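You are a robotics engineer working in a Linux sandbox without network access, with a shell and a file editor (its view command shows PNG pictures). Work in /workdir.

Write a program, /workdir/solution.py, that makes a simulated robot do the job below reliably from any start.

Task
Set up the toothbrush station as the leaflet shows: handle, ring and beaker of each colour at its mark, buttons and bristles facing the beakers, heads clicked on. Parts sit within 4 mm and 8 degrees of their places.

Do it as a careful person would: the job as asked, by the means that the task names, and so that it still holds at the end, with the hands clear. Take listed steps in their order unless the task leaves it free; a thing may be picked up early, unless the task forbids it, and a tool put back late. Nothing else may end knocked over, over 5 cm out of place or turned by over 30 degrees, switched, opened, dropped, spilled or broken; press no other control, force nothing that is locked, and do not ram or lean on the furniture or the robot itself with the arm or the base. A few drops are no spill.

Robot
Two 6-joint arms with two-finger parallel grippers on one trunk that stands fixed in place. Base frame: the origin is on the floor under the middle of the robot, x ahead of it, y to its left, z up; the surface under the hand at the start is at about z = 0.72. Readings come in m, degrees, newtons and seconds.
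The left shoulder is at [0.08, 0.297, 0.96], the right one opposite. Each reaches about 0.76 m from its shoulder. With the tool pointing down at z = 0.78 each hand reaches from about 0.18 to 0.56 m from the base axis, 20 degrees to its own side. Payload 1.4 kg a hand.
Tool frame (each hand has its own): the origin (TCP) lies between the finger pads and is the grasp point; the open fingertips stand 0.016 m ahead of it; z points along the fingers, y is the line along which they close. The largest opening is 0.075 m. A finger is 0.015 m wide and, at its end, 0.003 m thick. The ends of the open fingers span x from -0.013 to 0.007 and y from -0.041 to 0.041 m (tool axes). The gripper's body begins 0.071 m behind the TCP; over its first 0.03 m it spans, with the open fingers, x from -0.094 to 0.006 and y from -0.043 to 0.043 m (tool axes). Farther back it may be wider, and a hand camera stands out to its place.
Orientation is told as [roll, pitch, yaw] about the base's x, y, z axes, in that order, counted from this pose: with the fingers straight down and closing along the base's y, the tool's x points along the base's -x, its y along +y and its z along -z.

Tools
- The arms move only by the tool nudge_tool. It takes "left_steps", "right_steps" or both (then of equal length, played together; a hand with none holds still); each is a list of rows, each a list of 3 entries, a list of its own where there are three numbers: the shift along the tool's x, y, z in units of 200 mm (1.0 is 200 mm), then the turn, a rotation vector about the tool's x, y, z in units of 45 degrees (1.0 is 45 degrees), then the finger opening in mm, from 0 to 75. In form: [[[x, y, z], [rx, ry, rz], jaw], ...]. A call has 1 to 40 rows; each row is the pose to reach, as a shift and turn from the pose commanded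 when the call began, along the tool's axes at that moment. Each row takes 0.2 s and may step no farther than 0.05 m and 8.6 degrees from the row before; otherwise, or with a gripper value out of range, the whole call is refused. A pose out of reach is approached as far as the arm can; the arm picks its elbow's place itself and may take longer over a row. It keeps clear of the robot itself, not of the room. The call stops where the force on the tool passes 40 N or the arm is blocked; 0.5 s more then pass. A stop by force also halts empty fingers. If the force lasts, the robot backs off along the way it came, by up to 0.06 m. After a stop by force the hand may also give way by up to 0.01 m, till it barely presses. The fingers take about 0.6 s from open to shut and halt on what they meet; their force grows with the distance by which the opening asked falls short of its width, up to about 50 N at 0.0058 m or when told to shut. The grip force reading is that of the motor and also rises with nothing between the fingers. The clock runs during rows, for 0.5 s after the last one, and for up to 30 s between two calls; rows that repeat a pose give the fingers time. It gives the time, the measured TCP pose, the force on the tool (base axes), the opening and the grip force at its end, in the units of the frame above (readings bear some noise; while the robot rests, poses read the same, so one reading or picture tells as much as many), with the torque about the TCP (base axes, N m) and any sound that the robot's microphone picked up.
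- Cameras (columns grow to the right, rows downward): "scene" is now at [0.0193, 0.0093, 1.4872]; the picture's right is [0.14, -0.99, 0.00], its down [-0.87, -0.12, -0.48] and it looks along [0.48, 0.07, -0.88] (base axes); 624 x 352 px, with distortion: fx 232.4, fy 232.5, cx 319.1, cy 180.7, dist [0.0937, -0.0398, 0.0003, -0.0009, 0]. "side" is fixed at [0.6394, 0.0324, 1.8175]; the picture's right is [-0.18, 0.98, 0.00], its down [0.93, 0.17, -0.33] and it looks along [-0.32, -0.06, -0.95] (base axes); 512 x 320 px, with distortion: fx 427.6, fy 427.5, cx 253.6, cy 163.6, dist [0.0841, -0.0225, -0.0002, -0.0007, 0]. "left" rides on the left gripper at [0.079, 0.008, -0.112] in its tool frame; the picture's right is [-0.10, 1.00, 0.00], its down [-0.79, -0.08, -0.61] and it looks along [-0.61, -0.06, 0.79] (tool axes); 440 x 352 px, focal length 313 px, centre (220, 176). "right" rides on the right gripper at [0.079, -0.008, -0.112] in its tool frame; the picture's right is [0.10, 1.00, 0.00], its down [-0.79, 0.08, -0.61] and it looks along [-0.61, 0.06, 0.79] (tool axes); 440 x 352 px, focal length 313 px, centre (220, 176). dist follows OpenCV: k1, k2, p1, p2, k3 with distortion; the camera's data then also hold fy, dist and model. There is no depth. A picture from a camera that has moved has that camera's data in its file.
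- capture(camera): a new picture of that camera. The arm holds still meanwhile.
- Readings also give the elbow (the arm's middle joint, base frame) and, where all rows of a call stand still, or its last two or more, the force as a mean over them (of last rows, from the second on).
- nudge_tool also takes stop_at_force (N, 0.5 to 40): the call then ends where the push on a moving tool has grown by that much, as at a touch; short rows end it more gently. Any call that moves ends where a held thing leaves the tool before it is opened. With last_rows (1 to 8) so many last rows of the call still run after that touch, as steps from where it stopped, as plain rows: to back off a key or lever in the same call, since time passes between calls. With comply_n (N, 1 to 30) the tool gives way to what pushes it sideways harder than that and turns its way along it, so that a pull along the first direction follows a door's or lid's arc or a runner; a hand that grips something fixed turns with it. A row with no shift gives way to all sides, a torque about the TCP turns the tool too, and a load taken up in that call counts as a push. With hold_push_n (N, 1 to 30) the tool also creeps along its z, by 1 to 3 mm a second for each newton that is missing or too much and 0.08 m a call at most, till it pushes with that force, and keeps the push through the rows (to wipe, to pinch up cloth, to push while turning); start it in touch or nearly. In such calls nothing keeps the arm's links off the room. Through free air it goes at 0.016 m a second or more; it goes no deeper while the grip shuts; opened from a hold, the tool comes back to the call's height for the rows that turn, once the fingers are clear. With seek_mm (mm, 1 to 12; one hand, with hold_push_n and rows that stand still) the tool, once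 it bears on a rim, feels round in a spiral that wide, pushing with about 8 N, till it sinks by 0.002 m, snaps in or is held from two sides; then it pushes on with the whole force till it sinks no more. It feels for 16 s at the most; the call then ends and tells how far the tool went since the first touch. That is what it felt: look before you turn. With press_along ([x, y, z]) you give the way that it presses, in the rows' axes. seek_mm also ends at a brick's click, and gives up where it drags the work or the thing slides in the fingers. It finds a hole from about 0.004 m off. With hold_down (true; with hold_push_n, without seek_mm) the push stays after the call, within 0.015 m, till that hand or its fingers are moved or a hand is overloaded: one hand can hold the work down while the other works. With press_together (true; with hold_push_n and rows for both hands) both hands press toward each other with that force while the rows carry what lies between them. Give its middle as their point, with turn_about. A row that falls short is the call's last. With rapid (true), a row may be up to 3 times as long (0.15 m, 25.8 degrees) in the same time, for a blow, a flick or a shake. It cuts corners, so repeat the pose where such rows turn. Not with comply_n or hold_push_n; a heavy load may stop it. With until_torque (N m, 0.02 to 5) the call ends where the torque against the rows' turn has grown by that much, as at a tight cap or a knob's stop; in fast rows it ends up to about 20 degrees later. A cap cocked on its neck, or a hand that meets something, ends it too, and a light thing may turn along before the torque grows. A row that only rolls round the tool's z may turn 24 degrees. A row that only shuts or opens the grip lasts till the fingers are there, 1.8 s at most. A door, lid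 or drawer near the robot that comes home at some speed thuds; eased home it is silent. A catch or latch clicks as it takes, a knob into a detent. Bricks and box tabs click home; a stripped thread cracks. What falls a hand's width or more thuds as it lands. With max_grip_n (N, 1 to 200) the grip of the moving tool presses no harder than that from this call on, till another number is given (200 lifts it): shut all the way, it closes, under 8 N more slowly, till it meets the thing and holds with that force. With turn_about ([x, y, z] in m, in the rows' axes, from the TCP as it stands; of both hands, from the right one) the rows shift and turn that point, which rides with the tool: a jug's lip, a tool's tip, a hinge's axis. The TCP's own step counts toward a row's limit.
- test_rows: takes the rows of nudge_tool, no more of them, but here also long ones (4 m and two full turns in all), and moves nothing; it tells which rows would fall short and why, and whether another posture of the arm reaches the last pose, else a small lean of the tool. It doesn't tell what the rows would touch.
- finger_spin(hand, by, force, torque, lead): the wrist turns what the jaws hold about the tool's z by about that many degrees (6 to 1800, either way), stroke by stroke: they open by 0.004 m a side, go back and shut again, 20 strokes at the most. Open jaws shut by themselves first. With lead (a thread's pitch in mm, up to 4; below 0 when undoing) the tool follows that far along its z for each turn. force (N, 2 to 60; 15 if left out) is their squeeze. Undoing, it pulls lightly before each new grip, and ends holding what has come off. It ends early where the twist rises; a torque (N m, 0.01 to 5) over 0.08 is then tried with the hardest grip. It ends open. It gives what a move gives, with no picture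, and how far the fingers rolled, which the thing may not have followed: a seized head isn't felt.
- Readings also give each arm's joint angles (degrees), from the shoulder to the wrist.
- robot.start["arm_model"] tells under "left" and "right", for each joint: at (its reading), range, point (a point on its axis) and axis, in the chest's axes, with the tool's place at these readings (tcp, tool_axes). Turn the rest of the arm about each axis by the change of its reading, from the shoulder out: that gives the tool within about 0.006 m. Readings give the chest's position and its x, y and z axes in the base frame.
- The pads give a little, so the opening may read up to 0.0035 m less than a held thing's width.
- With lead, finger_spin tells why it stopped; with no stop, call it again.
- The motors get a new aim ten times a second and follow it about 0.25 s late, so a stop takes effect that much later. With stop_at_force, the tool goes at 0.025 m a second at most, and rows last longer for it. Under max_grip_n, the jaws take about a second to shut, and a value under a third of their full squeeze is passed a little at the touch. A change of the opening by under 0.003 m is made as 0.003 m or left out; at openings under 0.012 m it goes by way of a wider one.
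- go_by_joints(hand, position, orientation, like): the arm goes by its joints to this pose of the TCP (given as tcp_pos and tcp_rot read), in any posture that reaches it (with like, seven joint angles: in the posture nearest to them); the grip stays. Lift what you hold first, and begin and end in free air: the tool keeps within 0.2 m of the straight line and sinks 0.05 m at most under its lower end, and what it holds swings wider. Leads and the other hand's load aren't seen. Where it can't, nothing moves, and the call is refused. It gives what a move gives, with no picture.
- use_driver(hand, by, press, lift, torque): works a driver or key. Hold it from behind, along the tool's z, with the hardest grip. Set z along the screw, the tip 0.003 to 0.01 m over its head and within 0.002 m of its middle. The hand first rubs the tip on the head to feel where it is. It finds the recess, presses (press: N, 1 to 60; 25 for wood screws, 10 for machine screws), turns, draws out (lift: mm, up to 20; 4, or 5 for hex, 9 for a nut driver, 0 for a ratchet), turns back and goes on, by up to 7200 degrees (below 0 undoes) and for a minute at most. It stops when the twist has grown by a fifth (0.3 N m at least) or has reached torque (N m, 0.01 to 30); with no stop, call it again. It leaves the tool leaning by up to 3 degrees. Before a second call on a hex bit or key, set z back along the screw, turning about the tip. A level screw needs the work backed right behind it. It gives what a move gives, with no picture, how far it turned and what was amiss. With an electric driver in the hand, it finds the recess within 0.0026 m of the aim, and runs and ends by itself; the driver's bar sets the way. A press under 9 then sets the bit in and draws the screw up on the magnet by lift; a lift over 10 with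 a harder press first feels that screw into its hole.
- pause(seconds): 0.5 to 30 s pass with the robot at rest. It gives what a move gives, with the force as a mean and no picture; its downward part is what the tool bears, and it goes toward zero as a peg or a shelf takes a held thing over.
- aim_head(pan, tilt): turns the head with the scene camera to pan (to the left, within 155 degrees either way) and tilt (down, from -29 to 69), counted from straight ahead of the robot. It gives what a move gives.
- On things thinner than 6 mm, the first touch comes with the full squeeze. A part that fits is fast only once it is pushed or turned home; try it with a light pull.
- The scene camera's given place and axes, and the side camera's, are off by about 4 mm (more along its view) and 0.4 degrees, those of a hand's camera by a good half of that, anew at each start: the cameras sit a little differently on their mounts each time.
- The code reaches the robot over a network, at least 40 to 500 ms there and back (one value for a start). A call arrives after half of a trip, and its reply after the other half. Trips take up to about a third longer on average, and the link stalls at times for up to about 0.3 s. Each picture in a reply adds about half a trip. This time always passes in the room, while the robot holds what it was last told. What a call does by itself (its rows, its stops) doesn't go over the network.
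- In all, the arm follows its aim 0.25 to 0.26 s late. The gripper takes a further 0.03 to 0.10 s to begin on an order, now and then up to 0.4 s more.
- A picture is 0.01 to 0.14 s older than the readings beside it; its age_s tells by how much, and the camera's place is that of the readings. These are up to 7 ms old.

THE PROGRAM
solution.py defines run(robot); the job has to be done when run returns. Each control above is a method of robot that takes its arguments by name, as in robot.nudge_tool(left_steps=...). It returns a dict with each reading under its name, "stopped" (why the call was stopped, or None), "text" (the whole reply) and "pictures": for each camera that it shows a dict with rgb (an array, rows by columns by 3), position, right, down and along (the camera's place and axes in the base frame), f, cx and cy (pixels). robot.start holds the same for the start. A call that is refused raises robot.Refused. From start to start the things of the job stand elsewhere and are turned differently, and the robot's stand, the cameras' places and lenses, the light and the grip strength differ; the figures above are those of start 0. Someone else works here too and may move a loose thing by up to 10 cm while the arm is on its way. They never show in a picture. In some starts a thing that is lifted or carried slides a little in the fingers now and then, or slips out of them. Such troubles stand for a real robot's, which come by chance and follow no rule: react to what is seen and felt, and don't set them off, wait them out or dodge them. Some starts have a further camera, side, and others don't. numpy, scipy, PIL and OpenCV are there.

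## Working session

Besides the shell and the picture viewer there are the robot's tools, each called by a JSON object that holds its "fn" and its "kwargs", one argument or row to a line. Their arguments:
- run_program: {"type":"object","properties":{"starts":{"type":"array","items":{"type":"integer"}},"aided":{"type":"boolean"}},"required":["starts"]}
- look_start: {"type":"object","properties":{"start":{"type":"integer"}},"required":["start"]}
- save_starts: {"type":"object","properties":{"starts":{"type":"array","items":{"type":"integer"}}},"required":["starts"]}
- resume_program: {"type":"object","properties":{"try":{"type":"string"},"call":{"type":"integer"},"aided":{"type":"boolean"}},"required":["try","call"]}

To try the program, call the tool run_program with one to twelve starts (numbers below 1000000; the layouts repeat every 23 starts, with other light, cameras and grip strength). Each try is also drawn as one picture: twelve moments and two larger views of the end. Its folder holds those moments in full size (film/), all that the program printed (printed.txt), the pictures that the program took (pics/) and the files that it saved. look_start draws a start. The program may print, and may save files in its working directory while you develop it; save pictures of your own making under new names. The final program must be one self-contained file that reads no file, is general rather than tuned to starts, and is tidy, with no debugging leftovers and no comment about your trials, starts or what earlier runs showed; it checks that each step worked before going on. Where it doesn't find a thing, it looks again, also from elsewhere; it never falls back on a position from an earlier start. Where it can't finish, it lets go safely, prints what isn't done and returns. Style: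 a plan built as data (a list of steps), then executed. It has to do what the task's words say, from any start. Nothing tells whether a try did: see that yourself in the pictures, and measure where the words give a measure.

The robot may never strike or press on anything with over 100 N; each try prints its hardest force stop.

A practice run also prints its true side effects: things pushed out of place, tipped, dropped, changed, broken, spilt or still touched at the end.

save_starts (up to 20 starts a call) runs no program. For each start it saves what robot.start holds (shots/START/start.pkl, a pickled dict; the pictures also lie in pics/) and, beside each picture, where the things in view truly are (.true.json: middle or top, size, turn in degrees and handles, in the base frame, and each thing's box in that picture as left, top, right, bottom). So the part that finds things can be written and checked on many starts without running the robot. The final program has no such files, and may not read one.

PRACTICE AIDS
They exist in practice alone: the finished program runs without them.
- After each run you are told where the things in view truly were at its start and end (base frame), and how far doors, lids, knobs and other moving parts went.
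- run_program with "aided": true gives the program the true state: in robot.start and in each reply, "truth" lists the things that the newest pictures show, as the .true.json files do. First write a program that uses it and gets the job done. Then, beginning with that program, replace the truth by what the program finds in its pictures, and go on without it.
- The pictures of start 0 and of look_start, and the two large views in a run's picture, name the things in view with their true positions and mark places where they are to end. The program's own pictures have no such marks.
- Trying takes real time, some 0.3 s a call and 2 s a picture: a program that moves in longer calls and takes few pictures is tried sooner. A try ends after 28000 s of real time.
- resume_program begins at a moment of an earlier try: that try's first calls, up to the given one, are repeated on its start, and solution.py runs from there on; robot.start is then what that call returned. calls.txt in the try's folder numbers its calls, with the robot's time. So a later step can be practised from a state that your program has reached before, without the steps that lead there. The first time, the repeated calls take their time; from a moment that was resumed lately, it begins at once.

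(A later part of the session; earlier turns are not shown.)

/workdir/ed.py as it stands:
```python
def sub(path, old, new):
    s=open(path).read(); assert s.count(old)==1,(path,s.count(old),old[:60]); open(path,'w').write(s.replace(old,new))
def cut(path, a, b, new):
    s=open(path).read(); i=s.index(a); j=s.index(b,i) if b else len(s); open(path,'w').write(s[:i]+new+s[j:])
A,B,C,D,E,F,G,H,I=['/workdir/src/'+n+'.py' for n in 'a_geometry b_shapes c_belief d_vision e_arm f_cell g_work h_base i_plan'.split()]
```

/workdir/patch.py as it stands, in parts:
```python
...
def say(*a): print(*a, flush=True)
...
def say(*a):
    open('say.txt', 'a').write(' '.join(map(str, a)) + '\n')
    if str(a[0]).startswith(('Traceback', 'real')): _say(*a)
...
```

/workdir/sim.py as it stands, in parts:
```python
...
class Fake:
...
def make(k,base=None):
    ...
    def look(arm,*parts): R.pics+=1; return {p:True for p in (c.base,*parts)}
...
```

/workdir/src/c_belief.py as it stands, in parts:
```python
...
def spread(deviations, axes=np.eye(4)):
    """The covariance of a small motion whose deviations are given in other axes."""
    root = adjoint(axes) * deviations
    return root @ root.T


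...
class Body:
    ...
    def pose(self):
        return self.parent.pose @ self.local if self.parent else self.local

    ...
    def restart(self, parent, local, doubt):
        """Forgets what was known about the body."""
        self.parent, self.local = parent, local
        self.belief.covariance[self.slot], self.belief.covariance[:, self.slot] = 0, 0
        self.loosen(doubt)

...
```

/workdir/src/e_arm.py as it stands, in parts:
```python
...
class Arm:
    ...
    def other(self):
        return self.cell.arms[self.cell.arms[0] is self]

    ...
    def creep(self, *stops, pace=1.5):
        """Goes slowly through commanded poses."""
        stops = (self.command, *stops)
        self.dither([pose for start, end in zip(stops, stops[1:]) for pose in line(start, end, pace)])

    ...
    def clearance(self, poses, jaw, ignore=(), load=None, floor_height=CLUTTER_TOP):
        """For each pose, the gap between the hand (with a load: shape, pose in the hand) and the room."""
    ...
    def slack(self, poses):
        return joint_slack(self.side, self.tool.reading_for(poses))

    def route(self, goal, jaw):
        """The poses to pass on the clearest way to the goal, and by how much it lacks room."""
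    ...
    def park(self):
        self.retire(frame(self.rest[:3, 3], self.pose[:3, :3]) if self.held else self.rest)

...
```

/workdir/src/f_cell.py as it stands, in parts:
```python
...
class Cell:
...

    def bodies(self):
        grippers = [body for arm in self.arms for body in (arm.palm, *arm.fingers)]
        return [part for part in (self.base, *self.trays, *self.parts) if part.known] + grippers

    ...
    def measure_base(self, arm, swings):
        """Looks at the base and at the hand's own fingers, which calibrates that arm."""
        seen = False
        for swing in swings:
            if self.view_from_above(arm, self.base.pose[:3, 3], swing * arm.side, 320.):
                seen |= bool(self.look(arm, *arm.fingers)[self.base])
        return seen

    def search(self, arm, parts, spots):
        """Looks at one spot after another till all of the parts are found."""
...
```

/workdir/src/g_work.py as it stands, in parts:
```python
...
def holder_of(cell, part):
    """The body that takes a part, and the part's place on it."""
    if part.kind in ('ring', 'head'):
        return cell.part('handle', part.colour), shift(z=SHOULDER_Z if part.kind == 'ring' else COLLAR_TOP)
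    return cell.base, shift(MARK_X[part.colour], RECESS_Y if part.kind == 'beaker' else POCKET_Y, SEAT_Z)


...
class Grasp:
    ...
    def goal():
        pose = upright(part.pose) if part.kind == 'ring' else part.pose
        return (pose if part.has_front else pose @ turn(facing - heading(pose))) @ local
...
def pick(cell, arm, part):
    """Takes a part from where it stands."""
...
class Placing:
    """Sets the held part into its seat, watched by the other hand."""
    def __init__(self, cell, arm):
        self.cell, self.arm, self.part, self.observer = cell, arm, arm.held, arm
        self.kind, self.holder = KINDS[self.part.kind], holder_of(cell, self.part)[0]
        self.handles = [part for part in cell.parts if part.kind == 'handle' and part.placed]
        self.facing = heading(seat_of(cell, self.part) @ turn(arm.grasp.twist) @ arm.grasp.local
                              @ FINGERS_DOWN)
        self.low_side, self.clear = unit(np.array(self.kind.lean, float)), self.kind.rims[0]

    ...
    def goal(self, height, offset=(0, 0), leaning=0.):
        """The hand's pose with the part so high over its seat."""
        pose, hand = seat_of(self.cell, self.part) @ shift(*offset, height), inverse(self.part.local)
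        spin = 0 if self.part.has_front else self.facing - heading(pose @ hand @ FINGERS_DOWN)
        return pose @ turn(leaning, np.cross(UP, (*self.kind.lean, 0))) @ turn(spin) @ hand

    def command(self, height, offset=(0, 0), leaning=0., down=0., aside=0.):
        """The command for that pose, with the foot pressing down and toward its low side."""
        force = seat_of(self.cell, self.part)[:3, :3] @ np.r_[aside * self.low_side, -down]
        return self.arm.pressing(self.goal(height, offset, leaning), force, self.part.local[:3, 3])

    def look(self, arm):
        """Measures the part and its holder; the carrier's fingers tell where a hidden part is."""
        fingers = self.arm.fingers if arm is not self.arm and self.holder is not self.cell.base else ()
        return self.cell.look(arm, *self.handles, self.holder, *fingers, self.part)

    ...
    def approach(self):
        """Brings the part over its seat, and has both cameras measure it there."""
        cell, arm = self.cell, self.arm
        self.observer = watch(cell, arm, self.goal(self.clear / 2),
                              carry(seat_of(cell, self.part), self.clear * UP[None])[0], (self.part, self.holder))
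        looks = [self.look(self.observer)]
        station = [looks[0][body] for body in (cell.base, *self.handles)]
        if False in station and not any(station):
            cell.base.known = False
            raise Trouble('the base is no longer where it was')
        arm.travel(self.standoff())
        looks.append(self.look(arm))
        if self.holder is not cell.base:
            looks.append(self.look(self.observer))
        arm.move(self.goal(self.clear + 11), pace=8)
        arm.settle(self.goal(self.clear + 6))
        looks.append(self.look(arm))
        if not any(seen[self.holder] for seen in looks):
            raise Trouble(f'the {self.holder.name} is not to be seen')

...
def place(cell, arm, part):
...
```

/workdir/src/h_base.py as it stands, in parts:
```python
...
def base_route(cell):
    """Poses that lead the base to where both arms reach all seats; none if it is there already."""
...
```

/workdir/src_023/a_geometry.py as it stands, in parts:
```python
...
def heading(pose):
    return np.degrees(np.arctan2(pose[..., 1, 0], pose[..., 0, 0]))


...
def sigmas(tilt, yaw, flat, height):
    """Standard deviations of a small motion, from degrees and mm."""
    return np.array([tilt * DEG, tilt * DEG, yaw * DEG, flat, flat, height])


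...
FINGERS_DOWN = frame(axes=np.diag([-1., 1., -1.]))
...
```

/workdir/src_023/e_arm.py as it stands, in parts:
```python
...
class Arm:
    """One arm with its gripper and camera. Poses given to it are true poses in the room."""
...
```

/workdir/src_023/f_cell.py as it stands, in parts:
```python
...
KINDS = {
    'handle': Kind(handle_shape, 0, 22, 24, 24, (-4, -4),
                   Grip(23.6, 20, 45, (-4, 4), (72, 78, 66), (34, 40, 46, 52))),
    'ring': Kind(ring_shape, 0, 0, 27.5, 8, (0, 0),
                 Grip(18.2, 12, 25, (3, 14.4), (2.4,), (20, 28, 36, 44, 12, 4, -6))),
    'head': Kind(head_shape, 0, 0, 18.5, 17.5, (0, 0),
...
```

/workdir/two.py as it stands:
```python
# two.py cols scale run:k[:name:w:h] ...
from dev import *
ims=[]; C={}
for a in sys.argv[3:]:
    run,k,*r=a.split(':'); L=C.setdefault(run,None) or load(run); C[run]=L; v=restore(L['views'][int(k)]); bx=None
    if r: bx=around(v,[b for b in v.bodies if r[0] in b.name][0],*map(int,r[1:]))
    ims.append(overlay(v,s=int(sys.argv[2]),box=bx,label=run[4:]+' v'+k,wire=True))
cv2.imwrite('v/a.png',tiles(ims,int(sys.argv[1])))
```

```bash
cd /workdir && python3 - <<'EOF'
import re,glob
for f in sorted(glob.glob('runs/023*/say.txt')):
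    sh=[]; 
    for l in open(f):
        m=re.search(r'v(\d+) (.): base( MISS)? n(\d+) (\d\.\d+) x(\d+)',l)
        if m: sh.append((int(m[1]),bool(m[3]),int(m[4]),float(m[5]),int(m[6])))
    miss=[s for s in sh if s[1]]
    print(f[5:16],len(sh),'miss',len(miss),' '.join(f'v{s[0]}:n{s[2]}/{s[3]}' for s in miss[:: max(1,len(miss)//7)][:8]))
EOF
grep -n -B7 "not to be seen #527" runs/023_start42/say.txt | cut -c1-220; grep -B5 "not to be seen #568" runs/023_start35/say.txt | cut -c1-220
```

```text
023_start24 105 miss 1 v5:n168/0.51
023_start25 244 miss 2 v13:n814/0.1 v65:n113/0.52
023_start26 131 miss 23 v1:n824/0.17 v124:n100/0.46 v192:n227/0.52 v200:n280/0.46 v207:n270/0.51 v215:n261/0.52 v218:n207/0.26 v229:n392/0.39
023_start29 114 miss 2 v152:n225/0.56 v153:n205/0.53
023_start30 116 miss 9 v1:n785/0.39 v108:n100/0.55 v133:n151/0.6 v135:n100/0.54 v183:n207/0.58 v197:n247/0.59 v204:n169/0.43 v205:n187/0.38
023_start33 123 miss 15 v93:n158/0.51 v95:n112/0.4 v173:n236/0.45 v175:n239/0.54 v183:n250/0.5 v189:n302/0.56 v197:n222/0.4 v199:n172/0.42
023_start35 100 miss 10 v58:n104/0.46 v145:n255/0.59 v146:n229/0.56 v147:n100/0.38 v161:n263/0.57 v166:n283/0.58 v167:n154/0.19 v168:n221/0.41
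023_start37 99 miss 15 v8:n182/0.45 v111:n128/0.18 v113:n139/0.26 v119:n125/0.28 v174:n301/0.59 v177:n251/0.56 v183:n199/0.44 v186:n150/0.4
023_start38 212 miss 143 v1:n748/0.47 v178:n211/0.32 v218:n304/0.25 v250:n198/0.28 v279:n178/0.28 v311:n277/0.23 v347:n145/0.28 v390:n294/0.15
023_start40 99 miss 7 v1:n706/0.37 v5:n159/0.42 v162:n208/0.49 v163:n181/0.43 v177:n313/0.57 v184:n124/0.46 v185:n203/0.49
023_start42 157 miss 78 v69:n136/0.09 v97:n216/0.06 v131:n164/0.02 v153:n110/0.05 v185:n407/0.45 v219:n417/0.11 v260:n348/0.48 v287:n271/0.44
023_start45 72 miss 0 
540- #515 v217 R: mint dispenser MISS n175 0.59 x4/n174 0.57 x1 d1.6
541-   miss [-0.7 -0.4 -0.2] width 23.3 21.7
542- #519 v218 R: mint dispenser n183 0.79 x10 d4.4
543-   vantage -48.0 300.0 20.0 0.0
544- #521 v219 L: base MISS n417 0.11 x1/n427 0.02 x2 d11.3; blue handle n86 0.67 x20/n85 0.65 x5 d2.0; pink handle n62 0.89 x10 d1.4; green handle n44 0.86 x2 d0.8; yellow handle n37 0.86 x0 d0.1
545- #524 v220 R: blue handle MISS n113 0.45 x4/n113 0.81 x21 d4.2; pink handle n107 0.93 x6 d2.7; green handle n131 0.92 x0 d0.2; mint dispenser n182 0.76 x4 d0.7
546- #527 v221 R: blue handle n132 0.44 x1/n134 0.81 x9 d2.5; pink handle n125 0.98 x6 d1.7; green handle n46 1.00 x1 d0.4; mint dispenser n182 0.85 x2 d0.5
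547:! set in the mint dispenser the base is not to be seen #527
 #561 v165 R: yellow beaker n187 0.74 x1 d0.7
   vantage -32.0 260.0 12.0 0.0
 #563 v166 L: base MISS n283 0.58 x1/n219 0.73 x19 d32.6; yellow handle n63 1.00 x1 d0.8; yellow beaker n37 0.84 x1 d0.4
 #565 v167 R: base MISS n154 0.19 x1/n102 0.72 x4 d16.0; green handle n21 0.90 x2 d1.2; yellow handle n15 0.93 x1 d0.5; yellow beaker n180 0.63 x0/n181 0.67 x1 d0.4
 #568 v168 R: base MISS n221 0.41 x0/n148 0.76 x2 d12.1; green handle n45 0.80 x1 d0.7; yellow handle n38 0.92 x1 d0.5; yellow beaker n181 0.63 x3/n158 0.33 x3 d6.0
! set in the yellow beaker the base is not to be seen #568
```

```bash
cd /workdir && rm -f v/a.png && python3 two.py 3 1 023_start35:166 023_start35:168 023_start33:197 023_start26:207 023_start30:204 023_start42:219 2>&1 | tail -3
```

```text
(no output)
```

View /workdir/v/a.png

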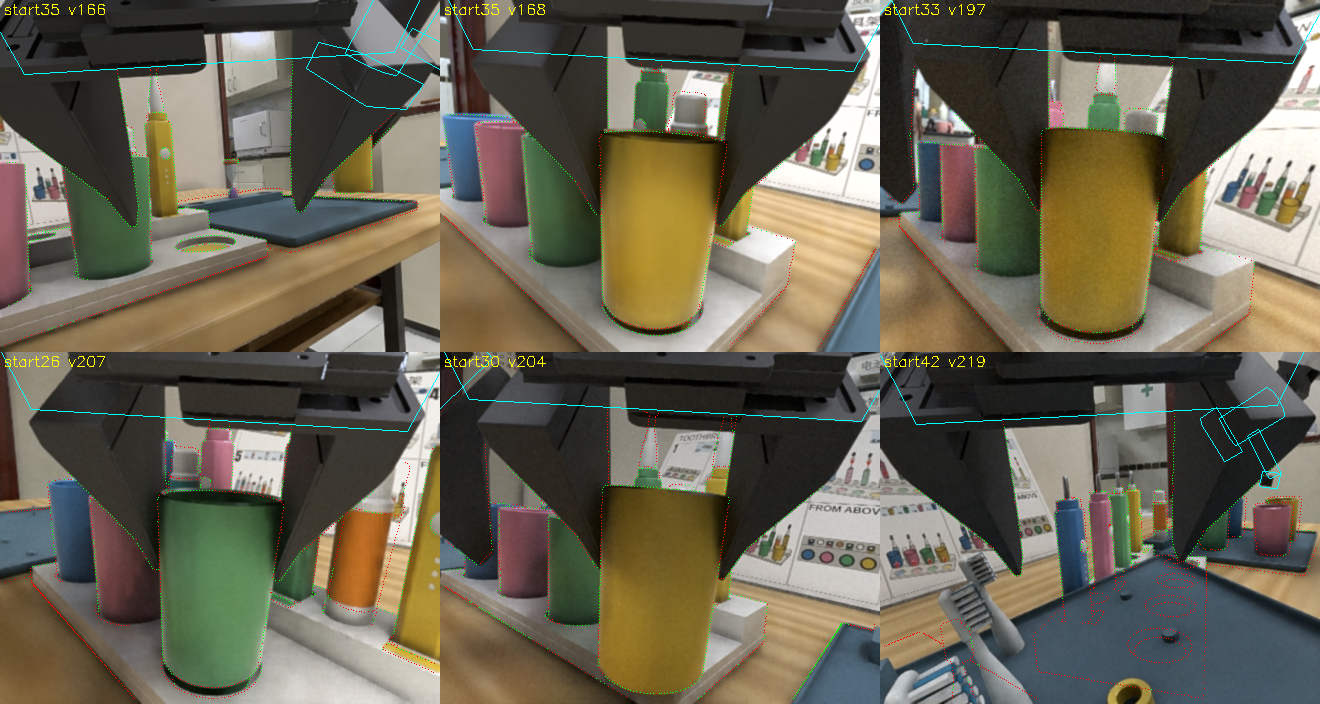

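```bash
cd /workdir && python3 - <<'EOF'
from ed import *
sub(G,"""        self.handles = [part for part in cell.parts if part.kind == 'handle' and part.placed]
""","")
sub(G,"return self.cell.look(arm, *self.handles, self.holder, *fingers, self.part)","return self.cell.look(arm, *self.cell.station(), *fingers, self.part)")
sub(G,"station = [looks[0][body] for body in (cell.base, *self.handles)]","station = [looks[0][body] for body in cell.station()]")
sub(G,"""        if not any(seen[self.holder] for seen in looks):
""","""        witnesses = cell.station() if self.holder is cell.base else [self.holder]
        if not any(seen[body] for seen in looks for body in witnesses):
""")
sub(F,"""    def bodies(self):""","""    def station(self):
        \"\"\"The base and the handles in it, which show where it is when it is shaded or covered.\"\"\"
        return [self.base] + [part for part in self.parts if part.kind == 'handle' and part.placed]

    def bodies(self):""")
sub(F,"""                seen |= bool(self.look(arm, *arm.fingers)[self.base])
""","""                look = self.look(arm, *self.station(), *arm.fingers)
                seen |= any(look[body] for body in self.station())
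""")
EOF
cat > t35.py <<'EOF'
from sim import *
for k in map(int,sys.argv[1:]):
    c,R=make(k); t0=time.process_time()
    for a in c.arms: a.park()
    r=base_route(c); b=r[-1] if len(r) else c.base.pose; c.base.local=b
    for part in c.parts:
        arm=c.arms[KINDS[part.kind].hand]
        try: pick(c,arm,part); place(c,arm,part)
        except Trouble as e:
            print('  !',k,part.name,e); arm.held=None; arm.jaw=75
        part.restart(holder_of(c,part)[0],holder_of(c,part)[1],spread(sigmas(1,1,1,1))); part.placed=True
    print(k,b[:2,3],round(heading(b)),f'{R.t:.0f}s {R.pics} pics cpu {time.process_time()-t0:.0f}',' | '.join(x for x in R.trace if 'ring' in x or 'NOG' in x or 'time' in x),flush=True)
EOF
sed -i 's/^    if .vantage. in a\[0\].*$/    pass/' sim.py
(timeout 560 python3 t35.py 0 1 2 3 4 5 6 7 8 9 10 11 > v/s1.txt 2>&1 & timeout 560 python3 t35.py 12 13 15 16 17 18 19 20 21 22 > v/s2.txt 2>&1; wait); cat v/s1.txt v/s2.txt | cut -c1-220
```

```text
  ! 0 blue handle the blue handle does not go home
  ! 0 pink handle the pink handle does not go home
  ! 0 green handle the green handle does not go home
  ! 0 yellow handle the yellow handle does not go home
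  ! 0 blue ring the blue ring does not go home
  ! 0 pink ring the right hand has no clear way
  ! 0 green ring the green ring does not go home
  ! 0 yellow ring the yellow ring does not go home
  ! 0 blue head the blue head went past the shaft
  ! 0 pink head the pink head went past the shaft
  ! 0 green head the green head went past the shaft
  ! 0 yellow head the yellow head went past the shaft
  ! 0 mint dispenser the mint dispenser does not go home
  ! 0 orange dispenser the orange dispenser does not go home
  ! 0 sand timer the sand timer does not go home
  ! 0 blue beaker the blue beaker does not go home
  ! 0 pink beaker the pink beaker does not go home
  ! 0 green beaker the green beaker does not go home
  ! 0 yellow beaker the yellow beaker does not go home
0 [414.   6.] -100 1046s 139 pics cpu 43 bring t20 y263>93 | pring t20 y390>90 | gring t20 y110>90 | yring t28 y42>72 | stime t62 y494>454
  ! 1 blue handle the blue handle does not go home
  ! 1 pink handle the pink handle does not go home
  ! 1 green handle the green handle does not go home
  ! 1 yellow handle the yellow handle does not go home
  ! 1 blue ring the blue ring does not go home
  ! 1 pink ring the pink ring does not go home
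  ! 1 green ring the green ring does not go home
  ! 1 yellow ring the yellow ring does not go home
  ! 1 blue head the blue head went past the shaft
  ! 1 pink head the pink head went past the shaft
  ! 1 green head the green head went past the shaft
  ! 1 yellow head the yellow head went past the shaft
  ! 1 mint dispenser the mint dispenser does not go home
  ! 1 orange dispenser the orange dispenser does not go home
  ! 1 sand timer the sand timer does not go home
  ! 1 blue beaker the blue beaker does not go home
  ! 1 pink beaker the pink beaker does not go home
  ! 1 green beaker the green beaker does not go home
  ! 1 yellow beaker the yellow beaker does not go home
1 [380.   0.] -90 1083s 145 pics cpu 48 bring t-6 y158>158 | pring t20 y228>88 | gring t20 y-106>94 | yring t28 y41>71 | stime t62 y406>86
  ! 2 blue handle the blue handle does not go home
  ! 2 pink handle the pink handle does not go home
  ! 2 green handle the green handle does not go home
  ! 2 yellow handle the yellow handle does not go home
  ! 2 blue ring the blue ring does not go home
  ! 2 pink ring the pink ring does not go home
  ! 2 green ring the green ring does not go home
  ! 2 yellow ring the yellow ring does not go home
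  ! 2 blue head the blue head went past the shaft
  ! 2 pink head the pink head went past the shaft
  ! 2 green head the green head went past the shaft
  ! 2 yellow head the yellow head went past the shaft
  ! 2 mint dispenser the mint dispenser does not go home
  ! 2 orange dispenser the orange dispenser does not go home
  ! 2 sand timer the sand timer does not go home
  ! 2 blue beaker the blue beaker does not go home
  ! 2 pink beaker the pink beaker does not go home
  ! 2 green beaker the green beaker does not go home
  ! 2 yellow beaker the yellow beaker does not go home
2 [380. -50.] -90 1090s 145 pics cpu 45 bring t20 y195>455 | pring t20 y-1>89 | gring t28 y233>453 | yring t36 y53>63 | stime t62 y400>90
  ! 3 blue handle the blue handle does not go home
  ! 3 pink handle the pink handle does not go home
  ! 3 green handle the green handle does not go home
  ! 3 yellow handle the yellow handle does not go home
  ! 3 blue ring the blue ring does not go home
  ! 3 pink ring the pink ring does not go home
  ! 3 green ring the green ring does not go home
  ! 3 yellow ring the yellow ring does not go home
  ! 3 blue head the blue head went past the shaft
  ! 3 pink head the pink head went past the shaft
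  ! 3 green head the green head went past the shaft
  ! 3 yellow head the yellow head went past the shaft
  ! 3 mint dispenser the mint dispenser does not go home
  ! 3 orange dispenser the orange dispenser does not go home
  ! 3 sand timer the sand timer does not go home
  ! 3 blue beaker the blue beaker does not go home
  ! 3 pink beaker the pink beaker does not go home
  ! 3 green beaker the green beaker does not go home
  ! 3 yellow beaker the yellow beaker does not go home
3 [460.  50.] -90 1096s 145 pics cpu 38 bring t20 y-125>85 | pring t28 y465>455 | gring t28 y-83>87 | yring t36 y18>88 | stime t62 y142>92
  ! 4 blue handle the blue handle does not go home
  ! 4 pink handle the pink handle does not go home
  ! 4 green handle the green handle does not go home
  ! 4 yellow handle the left hand has no clear way
  ! 4 blue ring the blue ring does not go home
  ! 4 pink ring the pink ring does not go home
  ! 4 green ring the green ring does not go home
  ! 4 yellow ring the yellow ring does not go home
  ! 4 blue head the blue head went past the shaft
  ! 4 pink head the pink head went past the shaft
  ! 4 green head the green head went past the shaft
  ! 4 yellow head the yellow head went past the shaft
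  ! 4 mint dispenser the mint dispenser does not go home
  ! 4 orange dispenser the orange dispenser does not go home
  ! 4 sand timer the sand timer does not go home
  ! 4 blue beaker the blue beaker does not go home
  ! 4 pink beaker the pink beaker does not go home
  ! 4 green beaker the green beaker does not go home
  ! 4 yellow beaker the yellow beaker does not go home
4 [350. -80.] -90 1096s 142 pics cpu 55 bring t20 y172>452 | pring t20 y502>452 | gring t28 y365>85 | yring t36 y54>54 | stime t62 y400>90
  ! 5 blue handle the blue handle does not go home
  ! 5 pink handle the pink handle does not go home
  ! 5 green handle the green handle does not go home
  ! 5 yellow handle the yellow handle does not go home
  ! 5 blue ring the blue ring does not go home
  ! 5 pink ring the pink ring does not go home
  ! 5 green ring the green ring does not go home
  ! 5 yellow ring the yellow ring does not go home
  ! 5 blue head the blue head went past the shaft
  ! 5 pink head the pink head went past the shaft
  ! 5 green head the green head went past the shaft
  ! 5 yellow head the yellow head went past the shaft
  ! 5 mint dispenser the mint dispenser does not go home
  ! 5 orange dispenser the orange dispenser does not go home
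  ! 5 sand timer the sand timer does not go home
  ! 5 blue beaker the blue beaker does not go home
  ! 5 pink beaker the pink beaker does not go home
  ! 5 green beaker the green beaker does not go home
  ! 5 yellow beaker the yellow beaker does not go home
5 [460.  50.] -90 1088s 145 pics cpu 41 bring t20 y25>95 | pring t20 y94>94 | gring t28 y-47>93 | yring t36 y-55>85 | stime t62 y138>88
  ! 6 blue handle the blue handle does not go home
  ! 6 pink handle the pink handle does not go home
  ! 6 green handle the green handle does not go home
  ! 6 yellow handle the yellow handle does not go home
  ! 6 blue ring the blue ring does not go home
  ! 6 pink ring the pink ring does not go home
  ! 6 green ring the green ring does not go home
  ! 6 yellow ring the yellow ring does not go home
  ! 6 blue head the blue head went past the shaft
  ! 6 pink head the pink head went past the shaft
  ! 6 green head the green head went past the shaft
  ! 6 yellow head the yellow head went past the shaft
  ! 6 mint dispenser the mint dispenser does not go home
  ! 6 orange dispenser the orange dispenser does not go home
  ! 6 sand timer the sand timer does not go home
  ! 6 blue beaker the blue beaker does not go home
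  ! 6 pink beaker the pink beaker does not go home
  ! 6 green beaker the green beaker does not go home
  ! 6 yellow beaker the yellow beaker does not go home
6 [380. -50.] -90 1108s 145 pics cpu 44 bring t20 y-59>91 | pring t20 y15>85 | gring t28 y70>90 | yring t36 y138>418 | stime t62 y400>90
  ! 7 blue handle the blue handle does not go home
  ! 7 pink handle the pink handle does not go home
  ! 7 green handle the green handle does not go home
  ! 7 yellow handle the yellow handle does not go home
  ! 7 blue ring the blue ring does not go home
  ! 7 pink ring the pink ring does not go home
  ! 7 green ring the green ring does not go home
  ! 7 yellow ring the yellow ring does not go home
  ! 7 blue head the blue head went past the shaft
  ! 7 pink head the pink head went past the shaft
  ! 7 green head the green head went past the shaft
  ! 7 yellow head the yellow head went past the shaft
  ! 7 mint dispenser the mint dispenser does not go home
  ! 7 orange dispenser the orange dispenser does not go home
  ! 7 sand timer the sand timer does not go home
  ! 7 blue beaker the blue beaker does not go home
  ! 7 pink beaker the pink beaker does not go home
  ! 7 green beaker the green beaker does not go home
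  ! 7 yellow beaker the yellow beaker does not go home
7 [450.   0.] -90 1123s 148 pics cpu 37 bring t20 y-158>92 | pring t20 y-95>85 | gring t28 y-22>78 | NOGRASP | yring t36 y-126>54 | stime t62 y130>90
  ! 8 blue handle the blue handle does not go home
  ! 8 pink handle the pink handle does not go home
  ! 8 green handle the green handle does not go home
  ! 8 yellow handle the yellow handle does not go home
  ! 8 blue ring the blue ring does not go home
  ! 8 pink ring the pink ring does not go home
  ! 8 green ring the green ring does not go home
  ! 8 yellow ring the yellow ring does not go home
  ! 8 blue head the blue head went past the shaft
  ! 8 pink head the pink head went past the shaft
  ! 8 green head the green head went past the shaft
  ! 8 yellow head the yellow head went past the shaft
  ! 8 mint dispenser the mint dispenser does not go home
  ! 8 orange dispenser the orange dispenser does not go home
  ! 8 sand timer the sand timer does not go home
  ! 8 blue beaker the blue beaker does not go home
  ! 8 pink beaker the pink beaker does not go home
  ! 8 green beaker the green beaker does not go home
  ! 8 yellow beaker the yellow beaker does not go home
8 [460. 100.] -90 1115s 145 pics cpu 37 bring t20 y260>90 | pring t20 y120>90 | gring t20 y21>91 | yring t28 y-92>88 | stime t62 y137>87
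  ! 9 blue handle the blue handle does not go home
  ! 9 pink handle the pink handle does not go home
  ! 9 green handle the green handle does not go home
  ! 9 yellow handle the yellow handle does not go home
  ! 9 blue ring the blue ring does not go home
  ! 9 pink ring the pink ring does not go home
  ! 9 green ring the green ring does not go home
  ! 9 yellow ring the yellow ring does not go home
  ! 9 blue head the blue head went past the shaft
  ! 9 pink head the pink head went past the shaft
  ! 9 green head the green head went past the shaft
  ! 9 yellow head the yellow head went past the shaft
  ! 9 mint dispenser the mint dispenser does not go home
  ! 9 orange dispenser the orange dispenser does not go home
  ! 9 sand timer the sand timer does not go home
  ! 9 blue beaker the blue beaker does not go home
  ! 9 pink beaker the pink beaker does not go home
  ! 9 green beaker the green beaker does not go home
  ! 9 yellow beaker the yellow beaker does not go home
9 [460. 100.] -90 1102s 145 pics cpu 38 bring t20 y120>90 | pring t20 y89>89 | gring t20 y5>95 | yring t28 y70>90 | stime t62 y140>90
  ! 10 blue handle the blue handle does not go home
  ! 10 pink handle the pink handle does not go home
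  ! 10 green handle the green handle does not go home
  ! 10 yellow handle the yellow handle does not go home
  ! 10 blue ring the blue ring does not go home
  ! 10 pink ring the pink ring does not go home
  ! 10 green ring the green ring does not go home
  ! 10 yellow ring the yellow ring does not go home
  ! 10 blue head the blue head went past the shaft
  ! 10 pink head the pink head went past the shaft
  ! 10 green head the green head went past the shaft
  ! 10 yellow head the yellow head went past the shaft
  ! 10 mint dispenser the mint dispenser does not go home
  ! 10 orange dispenser the orange dispenser does not go home
  ! 10 sand timer the sand timer does not go home
  ! 10 blue beaker the blue beaker does not go home
  ! 10 pink beaker the pink beaker does not go home
  ! 10 green beaker the green beaker does not go home
  ! 10 yellow beaker the yellow beaker does not go home
10 [438. 100.] -80 1093s 145 pics cpu 38 bring t20 y390>90 | pring t12 y-162>88 | gring t20 y113>93 | yring t28 y158>448 | stime t62 y140>90
  ! 11 blue handle the blue handle does not go home
  ! 11 pink handle the pink handle does not go home
  ! 11 green handle the green handle does not go home
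  ! 11 yellow handle the yellow handle does not go home
  ! 11 blue ring the blue ring does not go home
  ! 11 pink ring the pink ring does not go home
  ! 11 green ring the right hand has no clear way
  ! 11 yellow ring the yellow ring does not go home
  ! 11 blue head the blue head went past the shaft
  ! 11 pink head the pink head went past the shaft
  ! 11 green head the green head went past the shaft
  ! 11 yellow head the yellow head went past the shaft
  ! 11 mint dispenser the mint dispenser does not go home
  ! 11 orange dispenser the orange dispenser does not go home
  ! 11 sand timer the sand timer does not go home
  ! 11 blue beaker the blue beaker does not go home
  ! 11 pink beaker the pink beaker does not go home
  ! 11 green beaker the green beaker does not go home
  ! 11 yellow beaker the yellow beaker does not go home
11 [390. 100.] -90 1059s 139 pics cpu 39 bring t20 y191>91 | pring t20 y151>91 | gring t20 y145>445 | yring t20 y291>91 | stime t62 y140>90
  ! 12 blue handle the blue handle does not go home
  ! 12 pink handle the pink handle does not go home
  ! 12 green handle the green handle does not go home
  ! 12 yellow handle the yellow handle does not go home
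  ! 12 blue ring the blue ring does not go home
  ! 12 pink ring the pink ring does not go home
  ! 12 green ring the green ring does not go home
  ! 12 yellow ring the yellow ring does not go home
  ! 12 blue head the blue head went past the shaft
  ! 12 pink head the pink head went past the shaft
  ! 12 green head the green head went past the shaft
  ! 12 yellow head the yellow head went past the shaft
  ! 12 mint dispenser the mint dispenser does not go home
  ! 12 orange dispenser the orange dispenser does not go home
  ! 12 sand timer the sand timer does not go home
  ! 12 blue beaker the blue beaker does not go home
  ! 12 pink beaker the pink beaker does not go home
  ! 12 green beaker the green beaker does not go home
  ! 12 yellow beaker the yellow beaker does not go home
12 [460. 100.] -90 1113s 145 pics cpu 45 bring t20 y81>91 | pring t20 y180>450 | gring t20 y-101>89 | yring t28 y-162>88 | stime t62 y140>90
  ! 13 blue handle the blue handle does not go home
  ! 13 pink handle the pink handle does not go home
  ! 13 green handle the green handle does not go home
  ! 13 yellow handle the yellow handle does not go home
  ! 13 blue ring the blue ring does not go home
  ! 13 pink ring the pink ring does not go home
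  ! 13 green ring the green ring does not go home
  ! 13 yellow ring the yellow ring does not go home
  ! 13 blue head the blue head went past the shaft
  ! 13 pink head the pink head went past the shaft
  ! 13 green head the green head went past the shaft
  ! 13 yellow head the yellow head went past the shaft
  ! 13 mint dispenser the mint dispenser does not go home
  ! 13 orange dispenser the orange dispenser does not go home
  ! 13 sand timer the sand timer does not go home
  ! 13 blue beaker the blue beaker does not go home
  ! 13 pink beaker the pink beaker does not go home
  ! 13 green beaker the green beaker does not go home
  ! 13 yellow beaker the yellow beaker does not go home
13 [450.   0.] -90 1092s 145 pics cpu 47 bring t20 y409>449 | pring t20 y120>90 | gring t28 y244>84 | yring t36 y43>63 | stime t62 y130>90
  ! 15 blue handle the blue handle does not go home
  ! 15 pink handle the pink handle does not go home
  ! 15 green handle the green handle does not go home
  ! 15 yellow handle the yellow handle does not go home
  ! 15 blue ring the right hand has no clear way
  ! 15 pink ring the pink ring does not go home
  ! 15 green ring the green ring does not go home
  ! 15 yellow ring the yellow ring does not go home
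  ! 15 blue head the blue head went past the shaft
  ! 15 pink head the pink head went past the shaft
  ! 15 green head the green head went past the shaft
  ! 15 yellow head the yellow head went past the shaft
  ! 15 mint dispenser the mint dispenser does not go home
  ! 15 orange dispenser the orange dispenser does not go home
  ! 15 sand timer the sand timer does not go home
  ! 15 blue beaker the blue beaker does not go home
  ! 15 pink beaker the pink beaker does not go home
  ! 15 green beaker the green beaker does not go home
  ! 15 yellow beaker the yellow beaker does not go home
15 [380. -50.] -90 1066s 139 pics cpu 51 bring t20 y216>446 | pring t20 y144>454 | gring t28 y213>453 | yring t36 y52>62 | stime t62 y337>87
  ! 16 blue handle the blue handle does not go home
  ! 16 pink handle the pink handle does not go home
  ! 16 green handle the green handle does not go home
  ! 16 yellow handle the yellow handle does not go home
  ! 16 blue ring the blue ring does not go home
  ! 16 pink ring the pink ring does not go home
  ! 16 green ring the green ring does not go home
  ! 16 yellow ring the yellow ring does not go home
  ! 16 blue head the blue head went past the shaft
  ! 16 pink head the pink head went past the shaft
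  ! 16 green head the green head went past the shaft
  ! 16 yellow head the yellow head went past the shaft
  ! 16 mint dispenser the mint dispenser does not go home
  ! 16 orange dispenser the orange dispenser does not go home
  ! 16 sand timer the sand timer does not go home
  ! 16 blue beaker the blue beaker does not go home
  ! 16 pink beaker the pink beaker does not go home
  ! 16 green beaker the green beaker does not go home
  ! 16 yellow beaker the yellow beaker does not go home
16 [450.   0.] -90 1072s 145 pics cpu 39 bring t12 y180>440 | pring t20 y-115>95 | gring t28 y390>440 | yring t36 y-35>55 | stime t62 y130>90
  ! 17 blue handle the blue handle does not go home
  ! 17 pink handle the pink handle does not go home
  ! 17 green handle the green handle does not go home
  ! 17 yellow handle the yellow handle does not go home
  ! 17 blue ring the blue ring does not go home
  ! 17 pink ring the pink ring does not go home
  ! 17 green ring the green ring does not go home
  ! 17 yellow ring the yellow ring does not go home
  ! 17 blue head the blue head went past the shaft
  ! 17 pink head the pink head went past the shaft
  ! 17 green head the green head went past the shaft
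  ! 17 yellow head the yellow head went past the shaft
  ! 17 mint dispenser the mint dispenser does not go home
  ! 17 orange dispenser the orange dispenser does not go home
  ! 17 sand timer the sand timer does not go home
  ! 17 blue beaker the blue beaker does not go home
  ! 17 pink beaker the pink beaker does not go home
  ! 17 green beaker the green beaker does not go home
  ! 17 yellow beaker the yellow beaker does not go home
17 [420. -30.] -90 1107s 145 pics cpu 44 bring t20 y-106>94 | pring t20 y-14>86 | gring t28 y-38>82 | yring t36 y479>409 | stime t62 y263>93
  ! 18 blue handle the blue handle does not go home
  ! 18 pink handle the pink handle does not go home
  ! 18 green handle the green handle does not go home
  ! 18 yellow handle the yellow handle does not go home
  ! 18 blue ring the blue ring does not go home
  ! 18 pink ring the pink ring does not go home
  ! 18 green ring the green ring does not go home
  ! 18 yellow ring the yellow ring does not go home
  ! 18 blue head the blue head went past the shaft
  ! 18 pink head the pink head went past the shaft
  ! 18 green head the green head went past the shaft
  ! 18 yellow head the yellow head went past the shaft
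  ! 18 mint dispenser the mint dispenser does not go home
  ! 18 orange dispenser the orange dispenser does not go home
  ! 18 sand timer the sand timer does not go home
  ! 18 blue beaker the blue beaker does not go home
  ! 18 pink beaker the pink beaker does not go home
  ! 18 green beaker the green beaker does not go home
  ! 18 yellow beaker the yellow beaker does not go home
18 [380. -50.] -90 1166s 151 pics cpu 44 NOGRASP | bring t-6 y426>156 | pring t20 y213>93 | NOGRASP | gring t28 y416>446 | yring t36 y177>67 | stime t62 y400>90
  ! 19 blue handle the blue handle does not go home
  ! 19 pink handle the pink handle does not go home
  ! 19 green handle the green handle does not go home
  ! 19 yellow handle the yellow handle does not go home
  ! 19 blue ring the blue ring does not go home
  ! 19 pink ring the pink ring does not go home
  ! 19 green ring the green ring does not go home
  ! 19 yellow ring the yellow ring does not go home
  ! 19 blue head the blue head went past the shaft
  ! 19 pink head the pink head went past the shaft
  ! 19 green head the green head went past the shaft
  ! 19 yellow head the yellow head went past the shaft
  ! 19 mint dispenser the mint dispenser does not go home
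  ! 19 orange dispenser the orange dispenser does not go home
  ! 19 sand timer the sand timer does not go home
  ! 19 blue beaker the blue beaker does not go home
  ! 19 pink beaker the pink beaker does not go home
  ! 19 green beaker the green beaker does not go home
  ! 19 yellow beaker the yellow beaker does not go home
19 [420.  50.] -90 1081s 145 pics cpu 40 bring t12 y-140>90 | pring t12 y94>94 | gring t20 y-135>95 | yring t28 y-20>90 | stime t62 y140>90
  ! 20 blue handle the blue handle does not go home
  ! 20 pink handle the pink handle does not go home
  ! 20 green handle the green handle does not go home
  ! 20 yellow handle the yellow handle does not go home
  ! 20 blue ring the blue ring does not go home
  ! 20 pink ring the pink ring does not go home
  ! 20 green ring the green ring does not go home
  ! 20 yellow ring the yellow ring does not go home
  ! 20 blue head the blue head went past the shaft
  ! 20 pink head the pink head went past the shaft
  ! 20 green head the green head went past the shaft
  ! 20 yellow head the yellow head went past the shaft
  ! 20 mint dispenser the mint dispenser does not go home
  ! 20 orange dispenser the orange dispenser does not go home
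  ! 20 sand timer the sand timer does not go home
  ! 20 blue beaker the blue beaker does not go home
  ! 20 pink beaker the pink beaker does not go home
  ! 20 green beaker the green beaker does not go home
  ! 20 yellow beaker the yellow beaker does not go home
20 [466.  10.] -97 1082s 145 pics cpu 37 bring t20 y81>91 | pring t20 y181>451 | gring t28 y76>86 | yring t36 y-156>74 | stime t62 y130>90
  ! 21 blue handle the blue handle does not go home
  ! 21 pink handle the pink handle does not go home
  ! 21 green handle the green handle does not go home
  ! 21 yellow handle the yellow handle does not go home
  ! 21 blue ring the blue ring does not go home
  ! 21 pink ring the pink ring does not go home
  ! 21 green ring the green ring does not go home
  ! 21 yellow ring the yellow ring does not go home
  ! 21 blue head the blue head went past the shaft
  ! 21 pink head the pink head went past the shaft
  ! 21 green head the green head went past the shaft
  ! 21 yellow head the yellow head went past the shaft
  ! 21 mint dispenser the mint dispenser does not go home
  ! 21 orange dispenser the orange dispenser does not go home
  ! 21 sand timer the sand timer does not go home
  ! 21 blue beaker the blue beaker does not go home
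  ! 21 pink beaker the pink beaker does not go home
  ! 21 green beaker the green beaker does not go home
  ! 21 yellow beaker the yellow beaker does not go home
21 [450.   0.] -90 1092s 145 pics cpu 40 bring t20 y169>449 | pring t20 y120>90 | gring t36 y185>445 | yring t36 y20>60 | stime t62 y130>90
  ! 22 blue handle the blue handle does not go home
  ! 22 pink handle the pink handle does not go home
  ! 22 green handle the green handle does not go home
  ! 22 yellow handle the yellow handle does not go home
  ! 22 blue ring the blue ring does not go home
  ! 22 pink ring the pink ring does not go home
  ! 22 green ring the green ring does not go home
  ! 22 yellow ring the yellow ring does not go home
  ! 22 blue head the blue head went past the shaft
  ! 22 pink head the pink head went past the shaft
  ! 22 green head the green head went past the shaft
  ! 22 yellow head the yellow head went past the shaft
  ! 22 mint dispenser the mint dispenser does not go home
  ! 22 orange dispenser the orange dispenser does not go home
  ! 22 sand timer the sand timer does not go home
  ! 22 blue beaker the blue beaker does not go home
  ! 22 pink beaker the pink beaker does not go home
  ! 22 green beaker the green beaker does not go home
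  ! 22 yellow beaker the yellow beaker does not go home
22 [380. -50.] -90 1108s 145 pics cpu 43 bring t20 y-50>90 | pring t20 y247>87 | gring t28 y74>94 | yring t36 y18>58 | stime t62 y400>90
```

```bash
cd /workdir && cat > t35.py <<'EOF'
from sim import *
dev.Placing.lower=lambda s: s.arm.creep(s.command(0))
dev.Placing.snap_on=lambda s: s.arm.creep(s.command(0)) or True
_tr=Arm.travel
def tr(s,goal,jaw=None):
    try: _tr(s,goal,jaw)
    except Trouble:
        print('    from',s.pose[:3,3],round(heading(s.pose@FINGERS_DOWN)),'to',goal[:3,3],round(heading(goal@FINGERS_DOWN)),'slack',s.slack(np.array([s.pose,goal])),'gaps',s.clearance(np.array([s.pose,goal]),s.width),'lack',s.route(goal,s.width)[1],'other',s.other.pose[:3,3]); raise
Arm.travel=tr
for k in map(int,sys.argv[1:]):
    c,R=make(k); t0=time.process_time()
    for a in c.arms: a.park()
    r=base_route(c); b=r[-1] if len(r) else c.base.pose; c.base.local=b
    for part in c.parts:
        arm=c.arms[KINDS[part.kind].hand]
        try: pick(c,arm,part); place(c,arm,part)
        except Trouble as e:
            print('  !',k,part.name,e); arm.held=None; arm.jaw=75
        part.restart(holder_of(c,part)[0],holder_of(c,part)[1],spread(sigmas(1,1,1,1))); part.placed=True
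    print(k,end=' ',flush=True)
EOF
(timeout 560 python3 t35.py 0 4 > v/s1.txt 2>&1 & timeout 560 python3 t35.py 11 15 > v/s2.txt 2>&1; wait); cat v/s1.txt v/s2.txt | cut -c1-260 | head -20
```

```text
    from [ 330. -400. 1030.] -10 to [209.09  78.61 953.53] -8 slack [25.86 16.47] gaps [60.   58.16] lack 47.28688350360938 other [ 330.  400. 1030.]
  ! 0 pink ring the right hand has no clear way
0     from [514.39 246.   832.31] 0 to [ 334.39 -191.    839.31] 0 slack [47.35 26.89] gaps [36.89 23.38] lack 24.155645533735395 other [ 330. -400. 1030.]
  ! 4 yellow handle the left hand has no clear way
4     from [213.63  95.04 940.16] 41 to [179.27 106.11 953.53] -8 slack [50.48  6.72] gaps [45.78 60.  ] lack 64.82848042757581 other [ 330.  400. 1030.]
  ! 11 green ring the right hand has no clear way
11     from [ 356.91 -329.93  878.82] 72 to [169.27 104.11 953.53] -8 slack [29.32  5.22] gaps [51.04 60.  ] lack 126.30225662418593 other [ 330.  400. 1030.]
  ! 15 blue ring the right hand has no clear way
15 
```

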